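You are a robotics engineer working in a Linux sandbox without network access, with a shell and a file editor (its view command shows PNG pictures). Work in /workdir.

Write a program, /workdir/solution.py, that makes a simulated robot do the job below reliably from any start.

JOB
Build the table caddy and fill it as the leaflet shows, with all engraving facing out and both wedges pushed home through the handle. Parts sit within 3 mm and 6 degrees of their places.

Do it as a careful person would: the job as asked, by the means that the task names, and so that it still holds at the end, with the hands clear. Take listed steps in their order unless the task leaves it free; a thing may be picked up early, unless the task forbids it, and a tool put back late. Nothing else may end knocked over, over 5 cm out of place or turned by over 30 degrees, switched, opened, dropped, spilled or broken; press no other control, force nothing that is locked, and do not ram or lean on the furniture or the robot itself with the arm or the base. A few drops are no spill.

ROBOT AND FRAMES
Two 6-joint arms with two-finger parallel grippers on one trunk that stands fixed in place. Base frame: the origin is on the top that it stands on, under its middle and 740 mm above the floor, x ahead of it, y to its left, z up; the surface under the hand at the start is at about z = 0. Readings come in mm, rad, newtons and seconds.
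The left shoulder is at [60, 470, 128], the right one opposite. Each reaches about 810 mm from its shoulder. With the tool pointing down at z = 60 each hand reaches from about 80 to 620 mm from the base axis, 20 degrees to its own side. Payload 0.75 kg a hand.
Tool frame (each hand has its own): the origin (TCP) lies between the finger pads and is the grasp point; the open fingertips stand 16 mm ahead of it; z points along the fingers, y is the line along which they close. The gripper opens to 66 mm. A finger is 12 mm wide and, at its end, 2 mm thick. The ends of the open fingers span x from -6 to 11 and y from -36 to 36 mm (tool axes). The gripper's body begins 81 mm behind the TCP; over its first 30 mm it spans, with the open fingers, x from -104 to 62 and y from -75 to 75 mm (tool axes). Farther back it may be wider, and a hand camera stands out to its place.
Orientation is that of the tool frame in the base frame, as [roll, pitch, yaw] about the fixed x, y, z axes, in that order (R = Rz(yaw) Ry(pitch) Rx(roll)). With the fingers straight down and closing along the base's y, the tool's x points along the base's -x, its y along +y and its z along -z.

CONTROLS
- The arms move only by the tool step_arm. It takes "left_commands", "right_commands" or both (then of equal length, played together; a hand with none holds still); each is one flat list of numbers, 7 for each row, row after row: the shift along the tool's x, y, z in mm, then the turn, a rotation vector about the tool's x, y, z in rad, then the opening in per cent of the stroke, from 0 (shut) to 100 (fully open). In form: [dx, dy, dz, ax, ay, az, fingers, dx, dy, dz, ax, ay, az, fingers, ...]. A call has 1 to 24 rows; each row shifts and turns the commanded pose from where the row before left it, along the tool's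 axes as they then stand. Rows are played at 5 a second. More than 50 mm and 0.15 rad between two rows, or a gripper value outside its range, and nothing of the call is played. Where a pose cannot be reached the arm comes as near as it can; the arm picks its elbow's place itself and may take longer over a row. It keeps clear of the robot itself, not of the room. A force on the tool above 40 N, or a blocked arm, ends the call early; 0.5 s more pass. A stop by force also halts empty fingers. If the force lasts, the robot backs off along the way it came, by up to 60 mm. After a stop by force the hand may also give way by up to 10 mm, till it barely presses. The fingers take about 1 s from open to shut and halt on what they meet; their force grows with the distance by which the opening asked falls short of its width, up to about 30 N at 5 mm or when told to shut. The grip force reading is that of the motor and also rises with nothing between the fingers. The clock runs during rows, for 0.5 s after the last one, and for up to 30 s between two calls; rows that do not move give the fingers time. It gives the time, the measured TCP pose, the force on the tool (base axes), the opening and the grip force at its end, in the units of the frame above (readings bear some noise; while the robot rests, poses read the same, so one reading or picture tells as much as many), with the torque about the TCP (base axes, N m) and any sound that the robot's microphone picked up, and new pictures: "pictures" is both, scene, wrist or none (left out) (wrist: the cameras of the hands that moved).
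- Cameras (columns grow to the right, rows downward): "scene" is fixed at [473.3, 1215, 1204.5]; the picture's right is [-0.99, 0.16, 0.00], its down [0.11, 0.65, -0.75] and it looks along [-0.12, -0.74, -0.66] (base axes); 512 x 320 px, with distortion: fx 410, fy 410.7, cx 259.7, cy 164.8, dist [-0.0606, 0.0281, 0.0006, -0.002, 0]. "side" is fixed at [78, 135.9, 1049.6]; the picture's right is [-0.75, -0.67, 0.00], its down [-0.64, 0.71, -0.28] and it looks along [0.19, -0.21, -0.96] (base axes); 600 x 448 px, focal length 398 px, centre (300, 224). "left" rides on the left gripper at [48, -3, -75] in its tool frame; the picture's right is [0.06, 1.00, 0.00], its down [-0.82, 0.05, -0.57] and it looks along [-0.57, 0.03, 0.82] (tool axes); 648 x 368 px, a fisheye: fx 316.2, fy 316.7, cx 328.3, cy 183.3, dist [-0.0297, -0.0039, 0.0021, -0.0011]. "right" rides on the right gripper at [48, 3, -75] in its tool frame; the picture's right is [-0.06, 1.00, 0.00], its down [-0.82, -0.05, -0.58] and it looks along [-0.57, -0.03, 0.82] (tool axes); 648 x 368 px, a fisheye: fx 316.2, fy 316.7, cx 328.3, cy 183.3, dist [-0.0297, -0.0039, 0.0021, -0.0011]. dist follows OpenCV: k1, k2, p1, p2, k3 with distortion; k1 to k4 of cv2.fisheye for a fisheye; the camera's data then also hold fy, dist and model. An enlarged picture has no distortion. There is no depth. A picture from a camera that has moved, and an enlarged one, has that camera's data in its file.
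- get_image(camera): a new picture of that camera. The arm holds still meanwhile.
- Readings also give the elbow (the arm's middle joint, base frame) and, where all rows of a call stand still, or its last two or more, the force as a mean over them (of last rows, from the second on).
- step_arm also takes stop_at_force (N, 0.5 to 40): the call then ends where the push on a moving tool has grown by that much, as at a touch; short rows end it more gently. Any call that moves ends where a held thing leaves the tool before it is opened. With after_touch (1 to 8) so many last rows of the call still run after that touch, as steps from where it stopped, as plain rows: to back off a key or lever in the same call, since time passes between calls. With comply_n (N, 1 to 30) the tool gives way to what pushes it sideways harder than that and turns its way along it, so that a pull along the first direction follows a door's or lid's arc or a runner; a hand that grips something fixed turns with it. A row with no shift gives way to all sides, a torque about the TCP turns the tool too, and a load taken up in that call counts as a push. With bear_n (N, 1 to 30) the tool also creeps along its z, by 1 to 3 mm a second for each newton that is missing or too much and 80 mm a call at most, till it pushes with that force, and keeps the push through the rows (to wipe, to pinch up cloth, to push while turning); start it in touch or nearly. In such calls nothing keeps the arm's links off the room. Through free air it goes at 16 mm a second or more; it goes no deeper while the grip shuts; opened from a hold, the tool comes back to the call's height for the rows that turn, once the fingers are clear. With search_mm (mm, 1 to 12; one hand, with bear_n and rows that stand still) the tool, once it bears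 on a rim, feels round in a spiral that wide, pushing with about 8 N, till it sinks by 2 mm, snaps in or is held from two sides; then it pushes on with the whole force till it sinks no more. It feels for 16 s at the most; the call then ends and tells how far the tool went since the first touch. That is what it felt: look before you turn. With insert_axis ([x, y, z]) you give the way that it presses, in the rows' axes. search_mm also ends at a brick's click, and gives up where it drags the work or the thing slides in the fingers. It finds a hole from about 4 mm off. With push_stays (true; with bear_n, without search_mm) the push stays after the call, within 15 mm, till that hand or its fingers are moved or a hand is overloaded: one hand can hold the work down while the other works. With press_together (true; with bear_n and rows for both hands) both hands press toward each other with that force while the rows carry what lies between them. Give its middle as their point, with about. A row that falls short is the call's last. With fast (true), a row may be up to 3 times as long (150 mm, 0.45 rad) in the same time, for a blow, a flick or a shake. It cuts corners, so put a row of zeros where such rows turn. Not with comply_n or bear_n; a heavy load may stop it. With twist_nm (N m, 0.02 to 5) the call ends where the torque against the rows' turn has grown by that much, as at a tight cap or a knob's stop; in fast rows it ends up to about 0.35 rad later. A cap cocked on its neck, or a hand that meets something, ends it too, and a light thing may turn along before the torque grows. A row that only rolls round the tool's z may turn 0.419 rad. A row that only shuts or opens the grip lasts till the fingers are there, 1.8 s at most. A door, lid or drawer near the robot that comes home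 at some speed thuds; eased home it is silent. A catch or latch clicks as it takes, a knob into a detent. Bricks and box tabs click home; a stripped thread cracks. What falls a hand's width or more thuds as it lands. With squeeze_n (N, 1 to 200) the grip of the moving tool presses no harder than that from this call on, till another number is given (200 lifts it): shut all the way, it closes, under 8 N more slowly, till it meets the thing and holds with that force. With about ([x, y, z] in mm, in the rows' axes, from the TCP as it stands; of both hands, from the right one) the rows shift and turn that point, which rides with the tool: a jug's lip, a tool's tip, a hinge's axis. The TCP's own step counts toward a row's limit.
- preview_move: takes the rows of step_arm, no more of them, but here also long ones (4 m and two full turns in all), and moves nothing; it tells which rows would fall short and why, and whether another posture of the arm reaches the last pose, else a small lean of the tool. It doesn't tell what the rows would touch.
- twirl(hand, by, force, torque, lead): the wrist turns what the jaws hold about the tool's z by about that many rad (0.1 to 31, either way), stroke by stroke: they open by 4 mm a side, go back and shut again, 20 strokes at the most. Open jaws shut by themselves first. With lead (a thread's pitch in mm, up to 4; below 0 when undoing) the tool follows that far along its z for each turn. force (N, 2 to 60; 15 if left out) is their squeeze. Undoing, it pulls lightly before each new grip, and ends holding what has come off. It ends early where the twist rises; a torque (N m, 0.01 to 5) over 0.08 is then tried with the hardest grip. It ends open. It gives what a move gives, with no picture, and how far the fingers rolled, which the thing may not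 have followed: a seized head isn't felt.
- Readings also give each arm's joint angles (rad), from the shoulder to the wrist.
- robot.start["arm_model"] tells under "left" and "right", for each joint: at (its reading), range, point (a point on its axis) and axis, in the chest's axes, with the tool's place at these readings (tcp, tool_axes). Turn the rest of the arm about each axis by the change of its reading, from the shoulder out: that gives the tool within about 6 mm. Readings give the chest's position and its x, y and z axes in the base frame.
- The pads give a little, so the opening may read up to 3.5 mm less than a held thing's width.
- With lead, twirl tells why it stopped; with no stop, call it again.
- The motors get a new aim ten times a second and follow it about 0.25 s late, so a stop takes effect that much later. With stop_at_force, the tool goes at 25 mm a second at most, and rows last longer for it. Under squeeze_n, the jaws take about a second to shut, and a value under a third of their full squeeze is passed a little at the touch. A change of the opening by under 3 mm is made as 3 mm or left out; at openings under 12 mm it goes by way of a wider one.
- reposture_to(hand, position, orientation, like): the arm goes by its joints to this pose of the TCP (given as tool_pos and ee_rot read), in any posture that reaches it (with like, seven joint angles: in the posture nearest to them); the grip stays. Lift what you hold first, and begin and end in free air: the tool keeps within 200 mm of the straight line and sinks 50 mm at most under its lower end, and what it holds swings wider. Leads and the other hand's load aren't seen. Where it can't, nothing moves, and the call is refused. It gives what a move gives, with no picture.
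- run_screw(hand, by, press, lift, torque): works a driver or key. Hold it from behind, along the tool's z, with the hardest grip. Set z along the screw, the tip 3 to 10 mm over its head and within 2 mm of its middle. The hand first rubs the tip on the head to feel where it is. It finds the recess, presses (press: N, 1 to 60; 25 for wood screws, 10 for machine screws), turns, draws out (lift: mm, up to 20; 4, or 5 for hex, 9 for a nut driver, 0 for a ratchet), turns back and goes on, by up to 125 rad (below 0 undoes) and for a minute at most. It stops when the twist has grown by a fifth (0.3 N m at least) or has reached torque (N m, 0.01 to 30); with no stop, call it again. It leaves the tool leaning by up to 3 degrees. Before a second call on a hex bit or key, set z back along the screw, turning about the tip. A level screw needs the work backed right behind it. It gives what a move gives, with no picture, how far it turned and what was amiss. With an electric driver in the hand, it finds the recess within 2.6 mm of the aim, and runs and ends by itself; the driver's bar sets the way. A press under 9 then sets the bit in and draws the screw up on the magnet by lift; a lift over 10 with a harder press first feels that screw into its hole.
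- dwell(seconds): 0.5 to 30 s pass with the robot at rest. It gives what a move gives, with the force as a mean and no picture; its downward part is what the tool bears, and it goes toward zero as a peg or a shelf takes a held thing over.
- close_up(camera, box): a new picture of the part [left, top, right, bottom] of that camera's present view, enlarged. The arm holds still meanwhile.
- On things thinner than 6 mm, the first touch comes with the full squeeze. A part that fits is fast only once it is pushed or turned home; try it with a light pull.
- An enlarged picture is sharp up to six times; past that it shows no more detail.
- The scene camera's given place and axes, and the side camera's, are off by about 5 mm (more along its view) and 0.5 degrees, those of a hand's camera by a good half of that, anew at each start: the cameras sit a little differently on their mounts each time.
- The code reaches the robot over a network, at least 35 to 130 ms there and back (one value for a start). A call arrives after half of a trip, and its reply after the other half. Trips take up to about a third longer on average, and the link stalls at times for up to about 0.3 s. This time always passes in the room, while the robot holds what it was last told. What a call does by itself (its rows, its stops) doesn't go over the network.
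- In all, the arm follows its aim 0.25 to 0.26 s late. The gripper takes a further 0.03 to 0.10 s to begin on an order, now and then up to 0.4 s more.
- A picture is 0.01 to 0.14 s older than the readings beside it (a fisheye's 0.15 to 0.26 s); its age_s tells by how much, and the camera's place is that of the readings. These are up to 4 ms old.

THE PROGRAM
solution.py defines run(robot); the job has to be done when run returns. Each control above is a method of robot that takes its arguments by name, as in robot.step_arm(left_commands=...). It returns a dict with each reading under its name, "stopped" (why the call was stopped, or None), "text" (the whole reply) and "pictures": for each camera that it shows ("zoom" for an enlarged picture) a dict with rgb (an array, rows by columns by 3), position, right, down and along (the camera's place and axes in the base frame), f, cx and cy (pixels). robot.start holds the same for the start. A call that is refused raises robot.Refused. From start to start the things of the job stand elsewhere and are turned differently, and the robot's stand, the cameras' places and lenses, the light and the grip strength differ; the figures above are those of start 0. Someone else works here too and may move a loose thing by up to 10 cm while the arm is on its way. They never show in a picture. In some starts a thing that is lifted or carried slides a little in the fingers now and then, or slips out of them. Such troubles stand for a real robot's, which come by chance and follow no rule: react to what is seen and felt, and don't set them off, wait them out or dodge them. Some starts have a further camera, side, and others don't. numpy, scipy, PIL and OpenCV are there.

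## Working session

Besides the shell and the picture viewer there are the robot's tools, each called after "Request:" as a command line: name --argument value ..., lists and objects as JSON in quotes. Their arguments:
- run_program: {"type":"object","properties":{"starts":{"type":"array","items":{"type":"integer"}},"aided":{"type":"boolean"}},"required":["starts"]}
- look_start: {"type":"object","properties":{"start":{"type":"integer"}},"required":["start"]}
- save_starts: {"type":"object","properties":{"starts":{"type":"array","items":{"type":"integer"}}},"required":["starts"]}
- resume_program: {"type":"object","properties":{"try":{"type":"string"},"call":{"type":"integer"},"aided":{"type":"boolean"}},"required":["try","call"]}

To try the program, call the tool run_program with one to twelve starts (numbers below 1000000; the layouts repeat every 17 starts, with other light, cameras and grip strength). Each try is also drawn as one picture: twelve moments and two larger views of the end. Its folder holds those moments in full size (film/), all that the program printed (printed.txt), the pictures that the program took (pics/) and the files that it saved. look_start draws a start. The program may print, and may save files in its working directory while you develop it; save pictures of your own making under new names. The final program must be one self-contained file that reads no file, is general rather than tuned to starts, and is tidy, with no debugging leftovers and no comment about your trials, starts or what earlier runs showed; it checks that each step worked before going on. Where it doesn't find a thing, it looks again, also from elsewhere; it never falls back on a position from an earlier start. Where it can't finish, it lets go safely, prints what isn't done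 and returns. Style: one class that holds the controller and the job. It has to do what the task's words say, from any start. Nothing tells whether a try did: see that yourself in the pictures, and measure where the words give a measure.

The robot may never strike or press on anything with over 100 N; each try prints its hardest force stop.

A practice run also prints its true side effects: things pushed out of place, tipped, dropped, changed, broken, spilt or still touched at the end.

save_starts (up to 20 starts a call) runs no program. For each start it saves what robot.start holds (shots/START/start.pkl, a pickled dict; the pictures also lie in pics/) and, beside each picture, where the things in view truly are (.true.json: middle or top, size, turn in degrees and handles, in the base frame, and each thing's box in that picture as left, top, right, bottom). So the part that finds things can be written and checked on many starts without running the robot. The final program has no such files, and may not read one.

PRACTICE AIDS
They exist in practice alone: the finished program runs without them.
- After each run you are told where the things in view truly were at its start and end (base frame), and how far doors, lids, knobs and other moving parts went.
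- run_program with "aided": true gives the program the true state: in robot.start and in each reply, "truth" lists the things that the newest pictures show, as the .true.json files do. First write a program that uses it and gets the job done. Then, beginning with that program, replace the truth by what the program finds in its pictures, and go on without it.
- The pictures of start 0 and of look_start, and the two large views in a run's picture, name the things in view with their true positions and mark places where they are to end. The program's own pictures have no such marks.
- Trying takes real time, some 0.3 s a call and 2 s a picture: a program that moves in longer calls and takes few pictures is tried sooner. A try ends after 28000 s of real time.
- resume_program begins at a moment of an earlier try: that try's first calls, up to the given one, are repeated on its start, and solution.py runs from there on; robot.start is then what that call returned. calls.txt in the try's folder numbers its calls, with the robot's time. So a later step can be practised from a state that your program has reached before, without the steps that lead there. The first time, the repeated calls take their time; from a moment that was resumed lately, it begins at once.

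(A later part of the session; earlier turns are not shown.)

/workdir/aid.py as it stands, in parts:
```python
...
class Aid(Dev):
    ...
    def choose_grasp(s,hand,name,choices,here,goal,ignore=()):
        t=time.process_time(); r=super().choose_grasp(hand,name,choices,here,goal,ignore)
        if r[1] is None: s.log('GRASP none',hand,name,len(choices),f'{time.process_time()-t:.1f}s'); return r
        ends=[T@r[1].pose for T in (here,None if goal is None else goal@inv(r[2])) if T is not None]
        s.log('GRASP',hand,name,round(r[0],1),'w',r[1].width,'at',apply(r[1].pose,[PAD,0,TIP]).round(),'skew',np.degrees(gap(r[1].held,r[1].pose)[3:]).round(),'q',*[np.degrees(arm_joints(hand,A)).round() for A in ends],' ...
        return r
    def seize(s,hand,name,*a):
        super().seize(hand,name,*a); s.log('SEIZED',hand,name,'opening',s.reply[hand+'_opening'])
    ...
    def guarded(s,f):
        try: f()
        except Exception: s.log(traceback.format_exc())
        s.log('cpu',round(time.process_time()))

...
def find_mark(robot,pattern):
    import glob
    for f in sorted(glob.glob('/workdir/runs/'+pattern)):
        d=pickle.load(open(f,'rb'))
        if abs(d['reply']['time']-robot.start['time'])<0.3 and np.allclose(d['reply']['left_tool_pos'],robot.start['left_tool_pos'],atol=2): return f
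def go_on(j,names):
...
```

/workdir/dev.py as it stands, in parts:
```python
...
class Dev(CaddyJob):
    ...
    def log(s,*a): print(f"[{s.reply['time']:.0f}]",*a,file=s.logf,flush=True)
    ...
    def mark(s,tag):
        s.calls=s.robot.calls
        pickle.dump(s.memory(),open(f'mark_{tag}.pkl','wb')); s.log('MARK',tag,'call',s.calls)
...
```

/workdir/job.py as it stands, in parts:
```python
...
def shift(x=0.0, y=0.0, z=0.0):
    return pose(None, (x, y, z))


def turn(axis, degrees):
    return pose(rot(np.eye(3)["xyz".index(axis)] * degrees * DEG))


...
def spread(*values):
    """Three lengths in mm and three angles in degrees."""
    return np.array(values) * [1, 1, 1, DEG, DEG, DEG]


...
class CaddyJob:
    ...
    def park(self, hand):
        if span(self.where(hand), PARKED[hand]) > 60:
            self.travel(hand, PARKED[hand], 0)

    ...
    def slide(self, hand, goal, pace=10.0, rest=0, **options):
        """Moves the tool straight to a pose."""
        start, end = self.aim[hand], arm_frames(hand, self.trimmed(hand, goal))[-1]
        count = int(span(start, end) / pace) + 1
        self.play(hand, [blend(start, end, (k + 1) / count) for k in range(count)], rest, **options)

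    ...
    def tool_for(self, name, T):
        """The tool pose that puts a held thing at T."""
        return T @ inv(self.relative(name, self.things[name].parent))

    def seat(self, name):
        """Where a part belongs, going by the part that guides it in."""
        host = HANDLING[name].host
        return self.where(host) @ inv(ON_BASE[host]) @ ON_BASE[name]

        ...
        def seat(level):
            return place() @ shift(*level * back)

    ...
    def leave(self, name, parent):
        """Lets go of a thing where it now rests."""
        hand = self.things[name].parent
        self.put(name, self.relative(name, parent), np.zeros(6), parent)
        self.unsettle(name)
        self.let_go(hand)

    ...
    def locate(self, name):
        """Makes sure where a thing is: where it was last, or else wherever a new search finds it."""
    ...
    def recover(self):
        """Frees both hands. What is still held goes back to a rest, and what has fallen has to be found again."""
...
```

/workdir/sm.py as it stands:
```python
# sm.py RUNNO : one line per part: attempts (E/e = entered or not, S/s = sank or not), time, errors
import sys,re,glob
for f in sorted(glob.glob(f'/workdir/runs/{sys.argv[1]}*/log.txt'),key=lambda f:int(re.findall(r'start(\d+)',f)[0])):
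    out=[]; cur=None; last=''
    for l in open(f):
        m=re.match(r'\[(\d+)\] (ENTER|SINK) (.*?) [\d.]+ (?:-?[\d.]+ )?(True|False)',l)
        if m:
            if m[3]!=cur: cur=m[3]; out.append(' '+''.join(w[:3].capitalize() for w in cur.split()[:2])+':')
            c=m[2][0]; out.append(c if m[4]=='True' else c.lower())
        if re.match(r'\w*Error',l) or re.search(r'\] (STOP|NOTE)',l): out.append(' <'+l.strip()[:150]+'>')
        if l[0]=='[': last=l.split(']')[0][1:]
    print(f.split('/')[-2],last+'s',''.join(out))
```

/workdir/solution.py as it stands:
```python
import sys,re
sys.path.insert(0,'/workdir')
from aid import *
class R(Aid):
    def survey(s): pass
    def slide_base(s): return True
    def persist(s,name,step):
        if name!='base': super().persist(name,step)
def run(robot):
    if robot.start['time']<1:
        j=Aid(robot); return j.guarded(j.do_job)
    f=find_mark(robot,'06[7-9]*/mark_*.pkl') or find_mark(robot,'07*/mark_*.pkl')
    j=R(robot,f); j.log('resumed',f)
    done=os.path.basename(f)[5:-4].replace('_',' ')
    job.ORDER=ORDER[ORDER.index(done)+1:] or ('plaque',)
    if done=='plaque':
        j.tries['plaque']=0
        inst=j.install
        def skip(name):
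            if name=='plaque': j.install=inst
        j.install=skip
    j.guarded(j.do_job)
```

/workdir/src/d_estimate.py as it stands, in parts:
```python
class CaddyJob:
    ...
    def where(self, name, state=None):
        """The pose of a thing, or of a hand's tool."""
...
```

```bash
cd /workdir && cat > dev_pull.py <<'E'
import sys,re
sys.path.insert(0,'/workdir')
from aid import *
class Puller(Aid):
    """practice: draws a wedge out again, and forgets that it did"""
    def pull(s,far):
        name=WEDGES[s.dice.integers(2)]; d=s.dice.uniform(4,far); how=HANDLING[name]
        s.locate(name); s.park('right')
        _,g,tw=s.choose_grasp('left',name,how.grasps,s.where(name),None)
        if not g: return s.log('no pull')
        try:
            s.seize('left',name,g,tw); T=s.seat(name)@shift(-d)
            s.slide('left',s.tool_for(name,T),4,2)
            if d>26:
                T=T@shift(0,0,s.dice.uniform(-4,4))@turn('y',s.dice.uniform(-20,20)); s.slide('left',s.tool_for(name,T),4,2)
            s.leave(name,'base'); s.park('left')
        except RuntimeError as e:
            s.log('pull failed',e); s.recover()
        s.log('NOTE PULL',name,round(d)); s.put(name,ON_BASE[name],spread(.3,.3,.3,.3,.3,.3),'base')
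        for w in WEDGES: s.tries[w]=min(s.tries[w],2)
        s.mark(f'pulled{s.robot.calls}')
    def install(s,name):
        if name=='plaque' and 'plaque' in s.stages: s.stages.remove(name); s.pull(21)
        super().install(name)
        if name in s.stages: s.stages.remove(name); s.pull(42)
def run(robot):
    j=Puller(robot); j.dice=np.random.default_rng(int(abs(robot.start['left_tool_pos'][0])*10))
    j.stages={'mustard','plaque'}
    j.guarded(j.do_job)
E
cp dev_pull.py solution.py
```

```text
(no output)
```

Request:
run_program --starts '[150,151,152,153,154,155]' --aided true

```text
start 150: the program ran to its end; ended at 5467 s after 2387 calls; force stops 0; side effects: none; picture: runs/070_start150/film.png
truly, at the start (base frame, mm): caddy base middle [205.0, -32.0, 5.0], turned -122.0 degrees; caddy end wall middle [240.0, 245.0, 40.0], turned -90.0 degrees; engraved caddy wall middle [350.0, 245.0, 37.0], turned -90.0 degrees; caddy end wall middle [295.0, 245.0, 40.0], turned -90.0 degrees; engraved caddy wall middle [405.0, 245.0, 37.0], turned -90.0 degrees; caddy handle middle [460.0, 245.0, 75.0], turned -90.0 degrees; ketchup bottle middle [599.0, -408.0, 73.0], turned -123.0 degrees; mustard bottle middle [427.0, -210.0, 73.0], turned 170.0 degrees; salt shaker middle [516.0, -280.0, 44.0], turned -1.0 degrees; pepper shaker middle [292.0, -569.0, 44.0], turned 107.0 degrees; toothpick dispenser middle [267.0, -444.0, 44.0], turned -74.0 degrees; caddy deck middle [315.0, -290.0, 23.0], turned -90.0 degrees; caddy wedge middle [445.0, -37.0, 24.0], turned -90.0 degrees; caddy wedge middle [445.0, -102.0, 24.0], turned -90.0 degrees; menu plaque middle [445.0, 50.0, 64.0], turned -90.0 degrees; size block middle [300.0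, 880.0, 71.0], turned -82.0 degrees
truly, at the end (base frame, mm): caddy base middle [219.0, 25.0, 5.0], turned 179.0 degrees; caddy end wall middle [315.0, 23.0, 34.0], turned -91.0 degrees; engraved caddy wall middle [218.0, -31.0, 31.0], turned -1.0 degrees; caddy end wall middle [121.0, 27.0, 34.0], turned -91.0 degrees; engraved caddy wall middle [220.0, 83.0, 31.0], turned 179.0 degrees; caddy handle middle [217.0, 46.0, 88.0], turned -1.0 degrees; ketchup bottle middle [281.0, 15.0, 86.0], turned -24.0 degrees; mustard bottle middle [151.0, 16.0, 86.0], turned 174.0 degrees; salt shaker middle [282.0, 62.0, 57.0], turned 6.0 degrees; pepper shaker middle [152.0, 65.0, 57.0], turned 153.0 degrees; toothpick dispenser middle [201.0, 9.0, 51.0], turned 28.0 degrees; caddy deck middle [217.0, 44.0, 83.0], turned 179.0 degrees; caddy wedge middle [193.0, 59.0, 97.0], turned -85.0 degrees; caddy wedge middle [445.0, -90.0, 24.0], turned -90.0 degrees; menu plaque middle [402.0, 266.0, 64.0], turned -90.0 degrees
Stopped, since the base isn't found. Not in place: first wedge, plaque.

start 151: the program ran to its end; ended at 2542 s after 1327 calls; force stops 0; side effects: none; picture: runs/070_start151/film.png
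truly, at the start (base frame, mm): caddy base middle [186.0, -67.0, 5.0], turned -64.0 degrees; caddy end wall middle [190.0, 245.0, 40.0], turned -90.0 degrees; engraved caddy wall middle [300.0, 245.0, 37.0], turned -90.0 degrees; caddy end wall middle [245.0, 245.0, 40.0], turned -90.0 degrees; engraved caddy wall middle [355.0, 245.0, 37.0], turned -90.0 degrees; caddy handle middle [410.0, 245.0, 75.0], turned -90.0 degrees; ketchup bottle middle [341.0, -555.0, 73.0], turned -152.0 degrees; mustard bottle middle [399.0, -189.0, 73.0], turned 80.0 degrees; salt shaker middle [378.0, -365.0, 44.0], turned -136.0 degrees; pepper shaker middle [437.0, -451.0, 44.0], turned 36.0 degrees; toothpick dispenser middle [339.0, -474.0, 44.0], turned 167.0 degrees; caddy deck middle [265.0, -290.0, 23.0], turned -90.0 degrees; caddy wedge middle [395.0, -37.0, 24.0], turned -90.0 degrees; caddy wedge middle [395.0, -102.0, 24.0], turned -90.0 degrees; menu plaque middle [395.0, 50.0, 64.0], turned -90.0 degrees; caddy leaflet middle [550.0, 40.0, 133.0], turned -89.0 degrees
truly, at the end (base frame, mm): caddy base middle [221.0, 10.0, 5.0], turned 0.0 degrees; caddy end wall middle [317.0, 10.0, 34.0], turned -90.0 degrees; engraved caddy wall middle [221.0, -46.0, 31.0], turned 0.0 degrees; caddy end wall middle [125.0, 9.0, 34.0], turned -90.0 degrees; engraved caddy wall middle [220.0, 66.0, 31.0], turned -180.0 degrees; caddy handle middle [220.0, 9.0, 69.0], turned 0.0 degrees; ketchup bottle middle [287.0, -20.0, 84.0], turned -99.0 degrees; mustard bottle middle [155.0, -20.0, 84.0], turned 107.0 degrees; salt shaker middle [287.0, 38.0, 55.0], turned -114.0 degrees; pepper shaker middle [154.0, 37.0, 55.0], turned 179.0 degrees; toothpick dispenser middle [221.0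, -28.0, 54.0], turned -65.0 degrees; caddy deck middle [220.0, 9.0, 63.0], turned -180.0 degrees; caddy wedge middle [197.0, 10.0, 82.0], turned -90.0 degrees; caddy wedge middle [245.0, 10.0, 82.0], turned -90.0 degrees; menu plaque middle [220.0, 56.0, 67.0], turned -180.0 degrees

start 152: the program ran to its end; ended at 2255 s after 1251 calls; force stops 0; side effects: none; picture: runs/070_start152/film.png
truly, at the start (base frame, mm): caddy base middle [250.0, 21.0, 5.0], turned 173.0 degrees; caddy end wall middle [240.0, 245.0, 40.0], turned -90.0 degrees; engraved caddy wall middle [350.0, 245.0, 37.0], turned -90.0 degrees; caddy end wall middle [295.0, 245.0, 40.0], turned -90.0 degrees; engraved caddy wall middle [405.0, 245.0, 37.0], turned -90.0 degrees; caddy handle middle [460.0, 245.0, 75.0], turned -90.0 degrees; ketchup bottle middle [644.0, -406.0, 73.0], turned -172.0 degrees; mustard bottle middle [374.0, -105.0, 73.0], turned -151.0 degrees; salt shaker middle [371.0, -502.0, 44.0], turned -122.0 degrees; pepper shaker middle [159.0, -96.0, 44.0], turned 144.0 degrees; toothpick dispenser middle [466.0, -256.0, 44.0], turned 34.0 degrees; caddy deck middle [315.0, -290.0, 23.0], turned -90.0 degrees; caddy wedge middle [445.0, -37.0, 24.0], turned -90.0 degrees; caddy wedge middle [445.0, -102.0, 24.0], turned -90.0 degrees; menu plaque middle [445.0, 50.0, 64.0], turned -90.0 degrees; caddy leaflet middle [614.0, 10.0, 133.0], turned -90.0 degrees
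truly, at the end (base frame, mm): caddy base middle [230.0, 11.0, 5.0], turned 180.0 degrees; caddy end wall middle [326.0, 10.0, 34.0], turned -90.0 degrees; engraved caddy wall middle [230.0, -45.0, 31.0], turned 0.0 degrees; caddy end wall middle [134.0, 12.0, 34.0], turned -90.0 degrees; engraved caddy wall middle [230.0, 67.0, 31.0], turned 180.0 degrees; caddy handle middle [230.0, 11.0, 69.0], turned 0.0 degrees; ketchup bottle middle [297.0, -18.0, 84.0], turned -14.0 degrees; mustard bottle middle [165.0, -18.0, 84.0], turned -146.0 degrees; salt shaker middle [296.0, 37.0, 55.0], turned -77.0 degrees; pepper shaker middle [165.0, 39.0, 55.0], turned -157.0 degrees; toothpick dispenser middle [232.0, -26.0, 54.0], turned 81.0 degrees; caddy deck middle [230.0, 11.0, 63.0], turned 179.0 degrees; caddy wedge middle [206.0, 14.0, 82.0], turned -90.0 degrees; caddy wedge middle [254.0, 11.0, 82.0], turned -90.0 degrees; menu plaque middle [232.0, 58.0, 67.0], turned 179.0 degrees

start 153: the program ran to its end; ended at 2319 s after 1231 calls; force stops 0; side effects: none; picture: runs/070_start153/film.png
truly, at the start (base frame, mm): caddy base middle [244.0, -34.0, 5.0], turned 148.0 degrees; caddy end wall middle [240.0, 245.0, 40.0], turned -90.0 degrees; engraved caddy wall middle [350.0, 245.0, 37.0], turned -90.0 degrees; caddy end wall middle [295.0, 245.0, 40.0], turned -90.0 degrees; engraved caddy wall middle [405.0, 245.0, 37.0], turned -90.0 degrees; caddy handle middle [460.0, 245.0, 75.0], turned -90.0 degrees; ketchup bottle middle [156.0, -211.0, 73.0], turned -103.0 degrees; mustard bottle middle [430.0, -215.0, 73.0], turned -83.0 degrees; salt shaker middle [242.0, -450.0, 44.0], turned 36.0 degrees; pepper shaker middle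 [558.0, -278.0, 44.0], turned 161.0 degrees; toothpick dispenser middle [518.0, -362.0, 44.0], turned -139.0 degrees; caddy deck middle [315.0, -290.0, 23.0], turned -90.0 degrees; caddy wedge middle [445.0, -37.0, 24.0], turned -90.0 degrees; caddy wedge middle [445.0, -102.0, 24.0], turned -90.0 degrees; menu plaque middle [445.0, 50.0, 64.0], turned -90.0 degrees; caddy leaflet middle [600.0, 28.0, 133.0], turned -91.0 degrees
truly, at the end (base frame, mm): caddy base middle [225.0, 16.0, 5.0], turned -179.0 degrees; caddy end wall middle [321.0, 18.0, 34.0], turned -89.0 degrees; engraved caddy wall middle [226.0, -40.0, 31.0], turned 1.0 degrees; caddy end wall middle [129.0, 14.0, 34.0], turned -89.0 degrees; engraved caddy wall middle [224.0, 72.0, 31.0], turned -179.0 degrees; caddy handle middle [225.0, 16.0, 69.0], turned -179.0 degrees; ketchup bottle middle [293.0, -10.0, 84.0], turned -60.0 degrees; mustard bottle middle [161.0, -13.0, 84.0], turned -56.0 degrees; salt shaker middle [291.0, 45.0, 55.0], turned -111.0 degrees; pepper shaker middle [160.0, 43.0, 55.0], turned -63.0 degrees; toothpick dispenser middle [228.0, -21.0, 54.0], turned -73.0 degrees; caddy deck middle [225.0, 16.0, 63.0], turned -179.0 degrees; caddy wedge middle [201.0, 17.0, 82.0], turned -89.0 degrees; caddy wedge middle [249.0, 18.0, 82.0], turned -89.0 degrees; menu plaque middle [223.0, 64.0, 67.0], turned -179.0 degrees

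start 154: the program ran to its end; ended at 2444 s after 1370 calls; force stops 0; side effects: none; picture: runs/070_start154/film.png
truly, at the start (base frame, mm): caddy base middle [211.0, 57.0, 5.0], turned -91.0 degrees; caddy end wall middle [190.0, 295.0, 40.0], turned -90.0 degrees; engraved caddy wall middle [300.0, 295.0, 37.0], turned -90.0 degrees; caddy end wall middle [245.0, 295.0, 40.0], turned -90.0 degrees; engraved caddy wall middle [355.0, 295.0, 37.0], turned -90.0 degrees; caddy handle middle [410.0, 295.0, 75.0], turned -90.0 degrees; ketchup bottle middle [502.0, -330.0, 73.0], turned -72.0 degrees; mustard bottle middle [496.0, -191.0, 73.0], turned 78.0 degrees; salt shaker middle [458.0, -467.0, 44.0], turned -108.0 degrees; pepper shaker middle [393.0, -265.0, 44.0], turned -115.0 degrees; toothpick dispenser middle [105.0, -142.0, 44.0], turned -102.0 degrees; caddy deck middle [265.0, -240.0, 23.0], turned -90.0 degrees; caddy wedge middle [395.0, 13.0, 24.0], turned -90.0 degrees; caddy wedge middle [395.0, -52.0, 24.0], turned -90.0 degrees; menu plaque middle [395.0, 100.0, 64.0], turned -90.0 degrees; caddy leaflet middle [549.0, 89.0, 133.0], turned -90.0 degrees
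truly, at the end (base frame, mm): caddy base middle [223.0, 13.0, 5.0], turned -179.0 degrees; caddy end wall middle [319.0, 15.0, 34.0], turned -89.0 degrees; engraved caddy wall middle [224.0, -43.0, 31.0], turned 1.0 degrees; caddy end wall middle [127.0, 11.0, 34.0], turned -89.0 degrees; engraved caddy wall middle [222.0, 69.0, 31.0], turned -179.0 degrees; caddy handle middle [223.0, 13.0, 69.0], turned 1.0 degrees; ketchup bottle middle [290.0, -15.0, 84.0], turned 21.0 degrees; mustard bottle middle [158.0, -18.0, 84.0], turned 30.0 degrees; salt shaker middle [289.0, 41.0, 55.0], turned -62.0 degrees; pepper shaker middle [156.0, 39.0, 55.0], turned -14.0 degrees; toothpick dispenser middle [225.0, -25.0, 54.0], turned -107.0 degrees; caddy deck middle [223.0, 13.0, 63.0], turned -179.0 degrees; caddy wedge middle [199.0, 14.0, 82.0], turned -89.0 degrees; caddy wedge middle [247.0, 15.0, 82.0], turned -89.0 degrees; menu plaque middle [223.0, 60.0, 67.0], turned -178.0 degrees; caddy leaflet middle [549.0, 89.0, 133.0], turned -90.0 degrees

start 155: the program ran to its end; ended at 2657 s after 1415 calls; force stops 0; side effects: none; picture: runs/070_start155/film.png
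truly, at the start (base frame, mm): caddy base middle [246.0, -108.0, 5.0], turned 177.0 degrees; caddy end wall middle [240.0, 245.0, 40.0], turned -90.0 degrees; engraved caddy wall middle [350.0, 245.0, 37.0], turned -90.0 degrees; caddy end wall middle [295.0, 245.0, 40.0], turned -90.0 degrees; engraved caddy wall middle [405.0, 245.0, 37.0], turned -90.0 degrees; caddy handle middle [460.0, 245.0, 75.0], turned -90.0 degrees; ketchup bottle middle [427.0, -200.0, 73.0], turned 3.0 degrees; mustard bottle middle [447.0, -294.0, 73.0], turned -135.0 degrees; salt shaker middle [198.0, -488.0, 44.0], turned 79.0 degrees; pepper shaker middle [519.0, -356.0, 44.0], turned -3.0 degrees; toothpick dispenser middle [553.0, -485.0, 44.0], turned -138.0 degrees; caddy deck middle [261.0, -254.0, 22.0], turned -103.0 degrees; caddy wedge middle [445.0, -37.0, 24.0], turned -90.0 degrees; caddy wedge middle [445.0, -102.0, 24.0], turned -90.0 degrees; menu plaque middle [445.0, 50.0, 64.0], turned -90.0 degrees; caddy leaflet middle [609.0, 30.0, 133.0], turned -89.0 degrees
truly, at the end (base frame, mm): caddy base middle [221.0, 9.0, 5.0], turned -179.0 degrees; caddy end wall middle [317.0, 10.0, 34.0], turned 91.0 degrees; engraved caddy wall middle [222.0, -47.0, 31.0], turned 1.0 degrees; caddy end wall middle [125.0, 7.0, 34.0], turned 91.0 degrees; engraved caddy wall middle [220.0, 65.0, 31.0], turned -179.0 degrees; caddy handle middle [220.0, 9.0, 69.0], turned 1.0 degrees; ketchup bottle middle [288.0, -19.0, 84.0], turned 75.0 degrees; mustard bottle middle [156.0, -22.0, 84.0], turned -91.0 degrees; salt shaker middle [286.0, 37.0, 55.0], turned 131.0 degrees; pepper shaker middle [155.0, 36.0, 55.0], turned 145.0 degrees; toothpick dispenser middle [223.0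, -29.0, 54.0], turned -47.0 degrees; caddy deck middle [221.0, 8.0, 63.0], turned -179.0 degrees; caddy wedge middle [197.0, 9.0, 82.0], turned -89.0 degrees; caddy wedge middle [245.0, 10.0, 82.0], turned -89.0 degrees; menu plaque middle [220.0, 56.0, 67.0], turned -179.0 degrees
```

```bash
cd /workdir; python3 sm.py 070 | cut -c1-1500; for s in 150 151 152 153 154 155; do echo == $s; L=runs/070_start$s/log.txt; a=$(grep -n "MARK mustard" $L | head -1 | cut -d: -f1); sed -n "$a,\$p" $L | grep "NOTE\|FALLEN\|CHECK.*wedge\|wedge vs\|SINK.*wedge\|ENTER.*wedge" | cut -c1-150 | head -42; done
```

```text
070_start150 5467s  Han:ES FirEnd:ES SecEnd:ES NeaLon:ESSeES FarLon:ESSES Dec:ESS Pla:eESS SecWed:ESS FirWed:ESS Sal:ESS Pep:ESS Too:ESS Ket:ESS Mus:ESS <[1852] NOTE PULL second wedge 41> SecWed:ESS <[2036] NOTE PULL first wedge 20> Pla:ESS <[2148] NOTE not home first wedge>ESsESsESsESsESsESs <[2282] NOTE the plaque can't be set down | RuntimeError step set_down>ESsESSESsESS <[2429] NOTE not home first wedge> <[2464] NOTE the first wedge isn't seen over the caddy | RuntimeError step set_in> FirWed:ESS <[2846] NOTE the base isn't found | RuntimeError locate find> <[3160] NOTE the base isn't found | RuntimeError locate find> <[3489] NOTE the base isn't found | RuntimeError locate find> <[3816] NOTE the base isn't found | RuntimeError locate find> <[4123] NOTE the base isn't found | RuntimeError locate find> <[4482] NOTE the base isn't found | RuntimeError locate find> <[4800] NOTE the base isn't found | RuntimeError locate find> <[5120] NOTE the base isn't found | RuntimeError locate find> <[5458] NOTE the base isn't found | RuntimeError locate find>
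070_start151 2542s  Han:ES FirEnd:ES SecEnd:ES NeaLon:ESSeES FarLon:ESSES Dec:ESS Pla:ESS SecWed:eESS FirWed:ESS <[1227] NOTE not home first wedge> <[1237] NOTE not home second wedge> SecWed:SS <[1296] NOTE not home first wedge> FirWed:SS Sal:ESS Pep:ESS Too:ESS Ket:ESS Mus:ESS <[2038] NOTE PULL first wedge 22> <[2044] NOTE not home second wedge> SecWed:SS FirWed:ESS <[2432] NOTE PULL second wedge 6> Pla:ESS
070_start152 2255s  <[177] NOTE aside pepper> Pep:ESS <[231] NOTE aside mustard> Mus:ESS Han:ES FirEnd:ES SecEnd:ES NeaLon:ESSES FarLon:ESSES Dec:ESS <[955] NOTE not home deck> <[980] NOTE not home deck>SS Pla:eESsESS SecWed:ESS FirWed:eESS Sal:ESS Pep:ESS Too:ESS Ket:ESS Mus:ESS <[2024] NOTE PULL second wedge 17> <[2031] NOTE not home second wedge> SecWed:SS <[2126] NOTE PULL second wedge 9> Pla:EsESS
070_start153 2319s  <[270] STOP stopped in row 8 (left hand): the held thing left the tool; the commanded pose is now the measured one ["left joints allow a turn about the> <[270] NOTE the left arm was stopped: stopped in row 8 (left hand): the held thing left the tool; the commanded pose is now the measured one | RuntimeE> Han:ES FirEnd:ES SecEnd:ES NeaLon:ESSES FarLon:ESSES Dec:ESS Pla:eESS SecWed:eESS FirWed:ESS Sal:ESS Pep:ESS Too:ESS Ket:ESS Mus:ESS <[1995] NOTE PULL first wedge 34> FirWed:ESS <[2212] NOTE PULL first wedge 9> Pla:ESS
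070_start154 2444s  <[214] NOTE aside toothpicks> Too:ESS Han:eES FirEnd:ES SecEnd:ES NeaLon:ESSES FarLon:ESSES Dec:ESS Pla:ESS SecWed:eESS FirWed:eESS Sal:ESS Pep:ESS Too:ESS Ket:ESS Mus:ESS <[1889] NOTE PULL second wedge 25> <[1946] NOTE not home second wedge> SecWed:SS <[2041] NOTE PULL first wedge 15> Pla:ESS <[2136] NOTE not home first wedge>ESS <[2214] NOTE not home first wedge> FirWed:SS Pla:eESS
070_start155 2657s  Han:ES <[383] STOP stopped in row 6 (left hand): the held thing left the tool; the commanded pose is now the measured one ["left joints allow a turn about the> <[383] NOTE the left arm was stopped: stopped in row 6 (left hand): the held thing left the tool; the commanded pose is now the measured one | RuntimeE> FirEnd:ES <[663] NOTE the second end wall isn't where it was | RuntimeError step fetch pick pick seize seize close_on approach approach look> SecEnd:ES NeaLon:ESSeES FarLon:ESSES Dec:ESS Pla:ESS SecWed:eeESS FirWed:eESS Sal:ESS Pep:eESS Too:ESS Ket:ESS Mus:ESS <[2310] NOTE PULL second wedge 31> SecWed:eESS <[2540] NOTE PULL second wedge 5> Pla:ESS
== 150
[1824] CHECK second wedge 30 True [196.   13.7  81.5] n [-1.   -0.08 -0.01]
[1852] NOTE PULL second wedge 41
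[1857] CHECK second wedge 30 False [195.6  14.1  81.5] n [-1.   -0.08 -0.  ]
[1860] CHECK second wedge 55 False [195.6  14.2  81.5] n [-1.   -0.08 -0.  ]
[1886] FALLEN second wedge 0.45 [191.  50.  82.] n [-0.99 -0.12 -0.01] x [ 0.12 -0.99 -0.05] 4 2.1s
[1898] CHECK second wedge 35 True [190.5  50.8  82.2] n [-0.99 -0.1   0.01]
[1901] CHECK second wedge 0 True [190.6  51.5  82.3] n [-1.   -0.08  0.  ]
[1904] CHECK second wedge -35 True [191.   50.9  82.3] n [-1.   -0.07 -0.  ]
[1979] ENTER second wedge 20 -0.0 True [ 0.3 -5.3 -0.2  0.1 -5.4 -0.1] F [-0.6, 4.4, 0.3]
[1981] SINK second wedge 14 True [-0.  -1.9  0.6 -0.  -1.4 -0.3] F [-0.4, 3.7, 1.8] base [ 219.   14. -176.]
[1986] SINK second wedge 0 True [-0.1 -0.1 -1.  -0.2 -0.1 -1.1] F [-1.9, 8.7, 2.7] base [ 219.   13. -175.]
[2003] CHECK second wedge 30 True [195.3  13.   81. ] n [-1.   -0.08  0.  ]
[2003] second wedge vs place [-0.3 -0.4  0.1 -0.3  0.2 -0.4]
[2005] CHECK first wedge 30 True [243.3  17.6  81.5] n [-1.   -0.07 -0.01]
[2007] CHECK first wedge 30 True [243.3  17.7  81.6] n [-1.   -0.07 -0.01]
[2007] first wedge vs place [-1.1 -0.1 -0.3  0.2 -0.2  0.2]
[2010] CHECK first wedge 30 True [243.3  17.7  81.7] n [-1.   -0.07 -0.01]
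[2036] NOTE PULL first wedge 20
[2142] CHECK second wedge 30 True [195.   13.9  81.5] n [-1.   -0.08 -0.  ]
[2142] second wedge vs place [-0.6  0.  -0.1 -0.1  0.1 -0.2]
[2144] CHECK first wedge 30 False [242.7  17.1  81.6] n [-1.   -0.08 -0.  ]
[2148] CHECK first wedge 55 False [242.8  17.1  81.6] n [-1.   -0.08 -0.  ]
[2148] first wedge vs place [-0. -0.  0.  0.  0. -0.]
[2148] NOTE not home first wedge
[2282] NOTE the plaque can't be set down | RuntimeError step set_down
[2422] CHECK second wedge 30 True [194.8  14.9  81.6] n [-1.   -0.08 -0.  ]
[2425] CHECK second wedge 30 True [194.8  15.   81.6] n [-1.   -0.08 -0.  ]
[2425] second wedge vs place [-0.8  0.1 -0.1 -0.1  0.3 -0.1]
[2427] CHECK first wedge 30 True [241.   29.9  81.8] n [-0.99 -0.11 -0.01]
[2429] CHECK first wedge 30 True [240.9  29.9  81.8] n [-0.99 -0.11 -0.01]
[2429] first wedge vs place [-11.9   0.2   0.7   0.2   2.    0.1]
[2429] NOTE not home first wedge
[2464] NOTE the first wedge isn't seen over the caddy | RuntimeError step set_in
[2513] ENTER first wedge 16 0.0 True [ 0.  -5.4 -0.3  0.1 -5.4 -0.3] F [-5.0, 7.1, 0.9]
[2514] SINK first wedge 10 True [ 0.1 -0.6 -0.7  0.1 -0.6 -0.6] F [-4.7, 7.6, 1.1] base [ 219.   14. -176.]
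[2516] SINK first wedge 0 True [ 0.3 -0.2 -0.7  0.3 -0.2 -0.7] F [-5.4, 8.6, 1.6] base [ 219.   14. -176.]
[2528] CHECK first wedge 30 True [442.1 -89.7  24.2] n [-1.   -0.01  0.01]
[2846] NOTE the base isn't found | RuntimeError locate find
[2858] CHECK first wedge 30 True [442.3 -89.1  24.4] n [-1. -0.  0.]
[3160] NOTE the base isn't found | RuntimeError locate find
[3167] CHECK first wedge 30 True [442.5 -89.2  24.2] n [-1. -0.  0.]
[3489] NOTE the base isn't found | RuntimeError locate find
== 151
[2006] CHECK first wedge 30 True [245.4   7.9  82.1] n [-1.  0.  0.]
[2038] NOTE PULL first wedge 22
[2042] CHECK second wedge 30 True [197.6  11.3  82.2] n [-1.    0.    0.01]
[2044] CHECK second wedge 30 True [197.5  11.2  82.2] n [-1.  0.  0.]
[2044] second wedge vs place [-3.4  0.  -0.3 -0.1 -0.2 -0.1]
[2044] NOTE not home second wedge
[2081] SINK second wedge 1.8574000214634716 True [ 0.2 -1.2  0.2  0.3 -1.1  0.1] F [-1.7, 4.6, 0.5] base [221.   7. 180.]
[2084] SINK second wedge 0 True [ 0.4 -0.8  0.6  0.5 -0.6  0.3] F [-1.0, 5.1, 0.2] base [221.   7. 180.]
[2102] CHECK second wedge 30 True [198.    7.4  82. ] n [-1.    0.01 -0.01]
[2102] second wedge vs place [ 0.9 -0.1 -0.8  0.8 -0.4  0.5]
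[2105] CHECK first wedge 30 False [245.4   8.   82. ] n [-1.  0.  0.]
[2109] CHECK first wedge 55 False [245.5   8.   82. ] n [-1.  0.  0.]
[2134] FALLEN first wedge 0.14 [ 259. -184.   13.] n [-0.92 -0.38  0.1 ] x [ 0.39 -0.92  0.03] 4 2.1s
[2148] CHECK first wedge 35 False [ 259.4 -183.5   13.2] n [-0.92 -0.38  0.1 ]
[2152] CHECK first wedge 0 False [ 259.4 -183.5   13.2] n [-0.92 -0.38  0.1 ]
[2155] CHECK first wedge -35 False [ 259.4 -183.5   13.2] n [-0.92 -0.38  0.1 ]
[2166] FALLEN first wedge 0.54 [262.  96.   4.] n [ 0.08  0.03 -1.  ] x [-0.97  0.21 -0.07] 6 3.1s
[2177] CHECK first wedge 35 True [261.8  95.4   3.4] n [ 0.02  0.02 -1.  ]
[2180] CHECK first wedge 0 True [261.7  95.6   3.7] n [ 0.01  0.02 -1.  ]
[2184] CHECK first wedge -35 True [262.6  95.7   3.7] n [ 0.01  0.01 -1.  ]
[2372] ENTER first wedge 20 -0.0 True [ 0.1 -5.9 -0.7  0.1 -6.  -0.6] F [-1.8, 5.1, 0.8]
[2374] SINK first wedge 14 True [-0.8 -2.8  0.4 -0.6 -2.6  0.2] F [-0.9, 2.4, 1.2] base [221.   7. 180.]
[2378] SINK first wedge 0 True [-0.1 -1.  -0.5 -0.  -0.7 -1. ] F [-1.0, 6.4, 2.4] base [221.   7. 180.]
[2402] CHECK first wedge 30 True [246.    7.5  81.8] n [-1.  0.  0.]
[2402] first wedge vs place [ 0.4 -0.3 -0.5 -0.2 -0.   0.1]
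[2404] CHECK second wedge 30 True [198.    7.5  82.1] n [-1.    0.01 -0.  ]
[2432] NOTE PULL second wedge 6
[2535] CHECK second wedge 30 True [197.1   7.2  82.2] n [-1.  0.  0.]
[2535] second wedge vs place [ 0.3  0.1 -0.2  0.  -0.1  0. ]
[2538] CHECK first wedge 30 True [245.1   7.4  82.1] n [-1.  0.  0.]
[2538] first wedge vs place [ 0.1  0.1 -0.2 -0.   0.1 -0.1]
== 152
[1998] CHECK second wedge 30 True [209.1  15.7  81.5] n [-1.   -0.01 -0.01]
[2024] NOTE PULL second wedge 17
[2029] CHECK second wedge 30 True [209.1  25.7  80.9] n [-1.   -0.   -0.01]
[2031] CHECK second wedge 30 True [209.1  25.8  80.9] n [-1.   -0.   -0.01]
[2031] second wedge vs place [-9.8 -0.6 -0.2 -0.1 -0.1 -0.4]
[2031] NOTE not home second wedge
[2071] SINK second wedge 8.981639000148277 True [ 0.5 -1.   1.2  0.7 -0.9  1.1] F [-2.6, 4.9, 0.4] base [ 233.   16. -180.]
[2074] SINK second wedge 0 True [ 0.5 -0.4  1.1  0.6 -0.2  0.8] F [-2.5, 5.0, 1.2] base [ 233.   15. -180.]
[2091] CHECK second wedge 30 True [208.8  15.2  81.8] n [-1.    0.01 -0.02]
[2091] second wedge vs place [ 0.6  0.3 -0.6  0.7 -0.6  0.2]
[2094] CHECK first wedge 30 True [256.4  15.2  81.8] n [-1.    0.   -0.02]
[2098] CHECK first wedge 30 True [256.5  15.1  81.9] n [-1.    0.   -0.02]
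[2098] first wedge vs place [ 0.7  0.  -0.3  0.6 -0.3  0.2]
[2100] CHECK second wedge 30 True [208.6  15.2  82. ] n [-1.    0.01 -0.02]
[2126] NOTE PULL second wedge 9
[2247] CHECK second wedge 30 True [208.5  17.7  81.6] n [-1.   -0.   -0.01]
[2247] second wedge vs place [-1.4  0.1  0.2 -0.1  0.1 -0.2]
[2250] CHECK first wedge 30 True [256.4  15.9  81.9] n [-1.   -0.   -0.01]
[2250] first wedge vs place [0.7 0.  0.2 0.2 0.1 0.4]
== 153
[1963] CHECK first wedge 30 True [253.8  18.1  81.9] n [-1.   -0.02 -0.01]
[1995] NOTE PULL first wedge 34
[1999] CHECK second wedge 30 True [205.8  17.4  81.7] n [-1.   -0.03 -0.01]
[2001] CHECK second wedge 30 True [205.7  17.2  81.6] n [-1.   -0.03 -0.01]
[2001] second wedge vs place [-0.2 -0.3 -0.5  0.2  0.5  0. ]
[2004] CHECK first wedge 30 False [253.3  18.   82. ] n [-1.   -0.02 -0.  ]
[2007] CHECK first wedge 55 False [253.3  17.9  82. ] n [-1.   -0.02 -0.  ]
[2032] FALLEN first wedge 0.38 [297. 175.  24.] n [ 0.31 -0.02  0.95] x [-0.09  1.    0.05] 4 1.7s
[2042] CHECK first wedge 35 False [303.7 177.7  20.8] n [0.26 0.05 0.96]
[2046] CHECK first wedge 0 False [296.2 187.   22.3] n [0.26 0.05 0.96]
[2049] CHECK first wedge -35 False [296.2 187.   22.3] n [0.26 0.05 0.96]
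[2060] FALLEN first wedge 0.25 [256.  46.  82.] n [-0.97 -0.23  0.01] x [ 0.23 -0.97 -0.03] 6 3.1s
[2071] CHECK first wedge 35 True [255.5  46.4  82.2] n [-0.98 -0.19  0.01]
[2075] CHECK first wedge 0 True [255.6  46.8  82.3] n [-0.98 -0.18 -0.  ]
[2078] CHECK first wedge -35 True [255.8  46.   82.3] n [-0.99 -0.16 -0.  ]
[2156] ENTER first wedge 20 -0.0 True [-0.4 -4.8 -0.6 -0.4 -4.8 -0.6] F [-2.1, 4.0, -0.3]
[2158] SINK first wedge 14 True [-0.5 -0.  -0.3 -0.6  0.  -0.3] F [-2.1, 5.4, 0.6] base [ 230.   17. -179.]
[2162] SINK first wedge 0 True [ 0.   0.9 -1.   0.   0.9 -0.9] F [-3.0, 5.3, 0.3] base [ 230.   17. -179.]
[2182] CHECK first wedge 30 True [253.8  17.9  81.6] n [-1.   -0.02 -0.  ]
[2182] first wedge vs place [-0.3 -0.4 -0.4 -0.1  0.1 -0.2]
[2184] CHECK first wedge 30 True [253.8  17.9  81.8] n [-1.   -0.02 -0.01]
[2212] NOTE PULL first wedge 9
[2314] CHECK second wedge 30 True [205.   17.2  81.8] n [-1.   -0.02 -0.01]
[2314] second wedge vs place [-0.3 -0.1 -0.3  0.2  0.1  0.1]
[2316] CHECK first wedge 30 True [252.6  18.5  82.3] n [-1.   -0.03 -0.  ]
[2316] first wedge vs place [-0.7  0.2  0.2 -0.3  0.2 -0.1]
== 154
[1862] CHECK second wedge 30 True [201.8  13.2  82.4] n [-1.   -0.02  0.  ]
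[1889] NOTE PULL second wedge 25
[1894] CHECK second wedge 30 False [201.2  13.   82.3] n [-1.   -0.02  0.  ]
[1897] CHECK second wedge 55 False [201.2  13.1  82.3] n [-1.   -0.02  0.  ]
[1923] FALLEN second wedge 0.37 [200.  30.  84.] n [-1.   -0.03  0.02] x [ 0.03 -1.   -0.01] 4 2.1s
[1935] CHECK second wedge 35 True [199.9  30.5  83.5] n [-1.   -0.04  0.01]
[1938] CHECK second wedge 0 True [200.5  30.9  83.5] n [-1.   -0.03  0.01]
[1941] CHECK second wedge -35 True [201.1  30.6  83.4] n [-1.   -0.02  0.01]
[1946] CHECK second wedge 30 True [200.6  29.9  82.8] n [-1.   -0.02  0.  ]
[1946] second wedge vs place [-16.9   0.5   0.2   0.1  -0.    0. ]
[1946] NOTE not home second wedge
[1982] SINK second wedge 16.475916665472788 True [ 0.1 -0.7  0.5  0.2 -0.6  0.3] F [-1.2, 5.2, 0.6] base [ 225.   12. -179.]
[1986] SINK second wedge 0 True [-0.  -1.4  0.9  0.1 -0.8 -0.1] F [-3.3, 6.9, 0.9] base [ 225.   12. -179.]
[2006] CHECK second wedge 30 True [201.8  12.3  82.3] n [-1.   -0.01  0.  ]
[2006] second wedge vs place [ 0.3  0.1 -0.6  0.1 -0.4  0.7]
[2009] CHECK first wedge 30 True [249.6  13.2  81.9] n [-1.   -0.02  0.01]
[2011] CHECK first wedge 30 True [249.5  13.2  81.8] n [-1.   -0.02  0.01]
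[2011] first wedge vs place [ 0.3 -0.2 -0.4 -0.1  0.1 -0. ]
[2013] CHECK first wedge 30 True [249.6  13.2  81.9] n [-1.   -0.02  0.01]
[2041] NOTE PULL first wedge 15
[2133] CHECK second wedge 30 True [201.4  13.1  82.4] n [-1.   -0.02 -0.  ]
[2133] second wedge vs place [ 0.1  0.1 -0.7  0.4 -0.   0.2]
[2136] CHECK first wedge 30 True [248.9  21.2  81.9] n [-1.   -0.02  0.02]
[2136] first wedge vs place [-6.9 -0.1 -0.1 -0.8 -0.3 -0.4]
[2136] NOTE not home first wedge
[2207] CHECK second wedge 30 True [200.8  14.7  82.4] n [-1.   -0.02 -0.  ]
[2209] CHECK second wedge 30 True [200.7  14.7  82.4] n [-1.   -0.02  0.  ]
[2209] second wedge vs place [-0.3  0.1 -0.6  0.2 -0.1  0.4]
[2211] CHECK first wedge 30 True [248.   22.8  82. ] n [-1.   -0.01  0.02]
[2214] CHECK first wedge 30 True [248.   22.8  82.1] n [-1.   -0.02  0.01]
[2214] first wedge vs place [-7.3  0.1  0.2 -0.6 -0.6 -0.2]
[2214] NOTE not home first wedge
[2253] SINK first wedge 5.91601637339124 True [-0.  -2.  -1.4  0.1 -1.8 -1.7] F [-1.2, 4.3, 2.5] base [ 224.   14. -179.]
[2256] SINK first wedge 0 True [ 0.2 -0.3 -0.9  0.1 -0.1 -1.1] F [-1.8, 4.3, -0.6] base [ 224.   14. -179.]
[2271] CHECK first wedge 30 True [249.   15.6  81.6] n [-1.   -0.03  0.  ]
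[2271] first wedge vs place [ 0.3 -0.5 -0.8  0.1  0.2  0.2]
[2273] CHECK second wedge 30 True [200.4  14.8  82.2] n [-1.   -0.02  0.  ]
[2275] CHECK second wedge 30 True [200.4  14.9  82.2] n [-1.   -0.02  0.  ]
[2275] second wedge vs place [-0.1 -0.  -0.2  0.2 -0.4  0.2]
[2277] CHECK first wedge 30 True [249.   15.7  81.7] n [-1.   -0.03 -0.  ]
[2279] CHECK first wedge 30 True [249.   15.7  81.7] n [-1.   -0.03 -0.  ]
[2279] first wedge vs place [ 0.3 -0.3 -0.8  0.3  0.4  0.2]
== 155
[2279] CHECK second wedge 30 True [199.   11.2  82.1] n [-1.    0.01 -0.  ]
[2310] NOTE PULL second wedge 31
[2314] CHECK second wedge 30 False [198.6  11.9  82.3] n [-1.    0.01  0.  ]
[2317] CHECK second wedge 55 False [198.6  12.   82.3] n [-1.    0.01  0.  ]
[2342] FALLEN second wedge 0.35 [196.  38.  83.] n [-1.    0.07 -0.02] x [-0.07 -1.   -0.04] 4 1.8s
[2353] CHECK second wedge 35 True [196.1  38.1  83. ] n [-1.    0.07  0.01]
[2356] CHECK second wedge 0 True [196.5  38.4  83. ] n [-1.    0.07  0.  ]
[2359] CHECK second wedge -35 True [196.9  38.3  83. ] n [-1.    0.09  0.  ]
[2434] ENTER second wedge 20 -0.0 False [ 1.3  0.4 -1.6  1.6  0.5 -1.9] F [-3.1, 11.8, 4.4]
[2470] ENTER second wedge 20 0.0 True [ 0.  -4.6 -1.3  0.1 -4.4 -1.6] F [-2.9, 5.1, -0.6]
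[2472] SINK second wedge 14 True [ 0.1  1.1 -1.1  0.1  1.1 -1.2] F [-2.0, 5.0, -0.9] base [ 222.    8. -179.]
[2476] SINK second wedge 0 True [-0.3  1.4 -1.2 -0.   1.4 -1.2] F [-2.2, 5.4, 0.1] base [ 222.    8. -179.]
[2497] CHECK second wedge 30 True [198.5   7.6  81.4] n [-1.   -0.    0.01]
[2497] second wedge vs place [ 0.5 -0.8  0.  -0.5 -0.4 -0.9]
[2499] CHECK first wedge 30 True [246.7   8.5  82.1] n [-1.   -0.01 -0.  ]
[2501] CHECK first wedge 30 True [246.7   8.5  82.2] n [-1.   -0.01 -0.  ]
[2501] first wedge vs place [ 0.3 -0.1 -0.3  0.2  0.1 -0.1]
[2503] CHECK second wedge 30 True [198.5   7.7  81.6] n [-1.   -0.01  0.01]
[2540] NOTE PULL second wedge 5
[2651] CHECK second wedge 30 True [197.9   8.4  82.2] n [-1.   -0.01  0.  ]
[2651] second wedge vs place [ 0.2 -0.  -0.2 -0.1 -0.1 -0.1]
[2653] CHECK first wedge 30 True [246.    8.9  82.2] n [-1.   -0.01  0.  ]
[2653] first wedge vs place [ 0.1 -0.  -0.3 -0.   0.2 -0.1]
```

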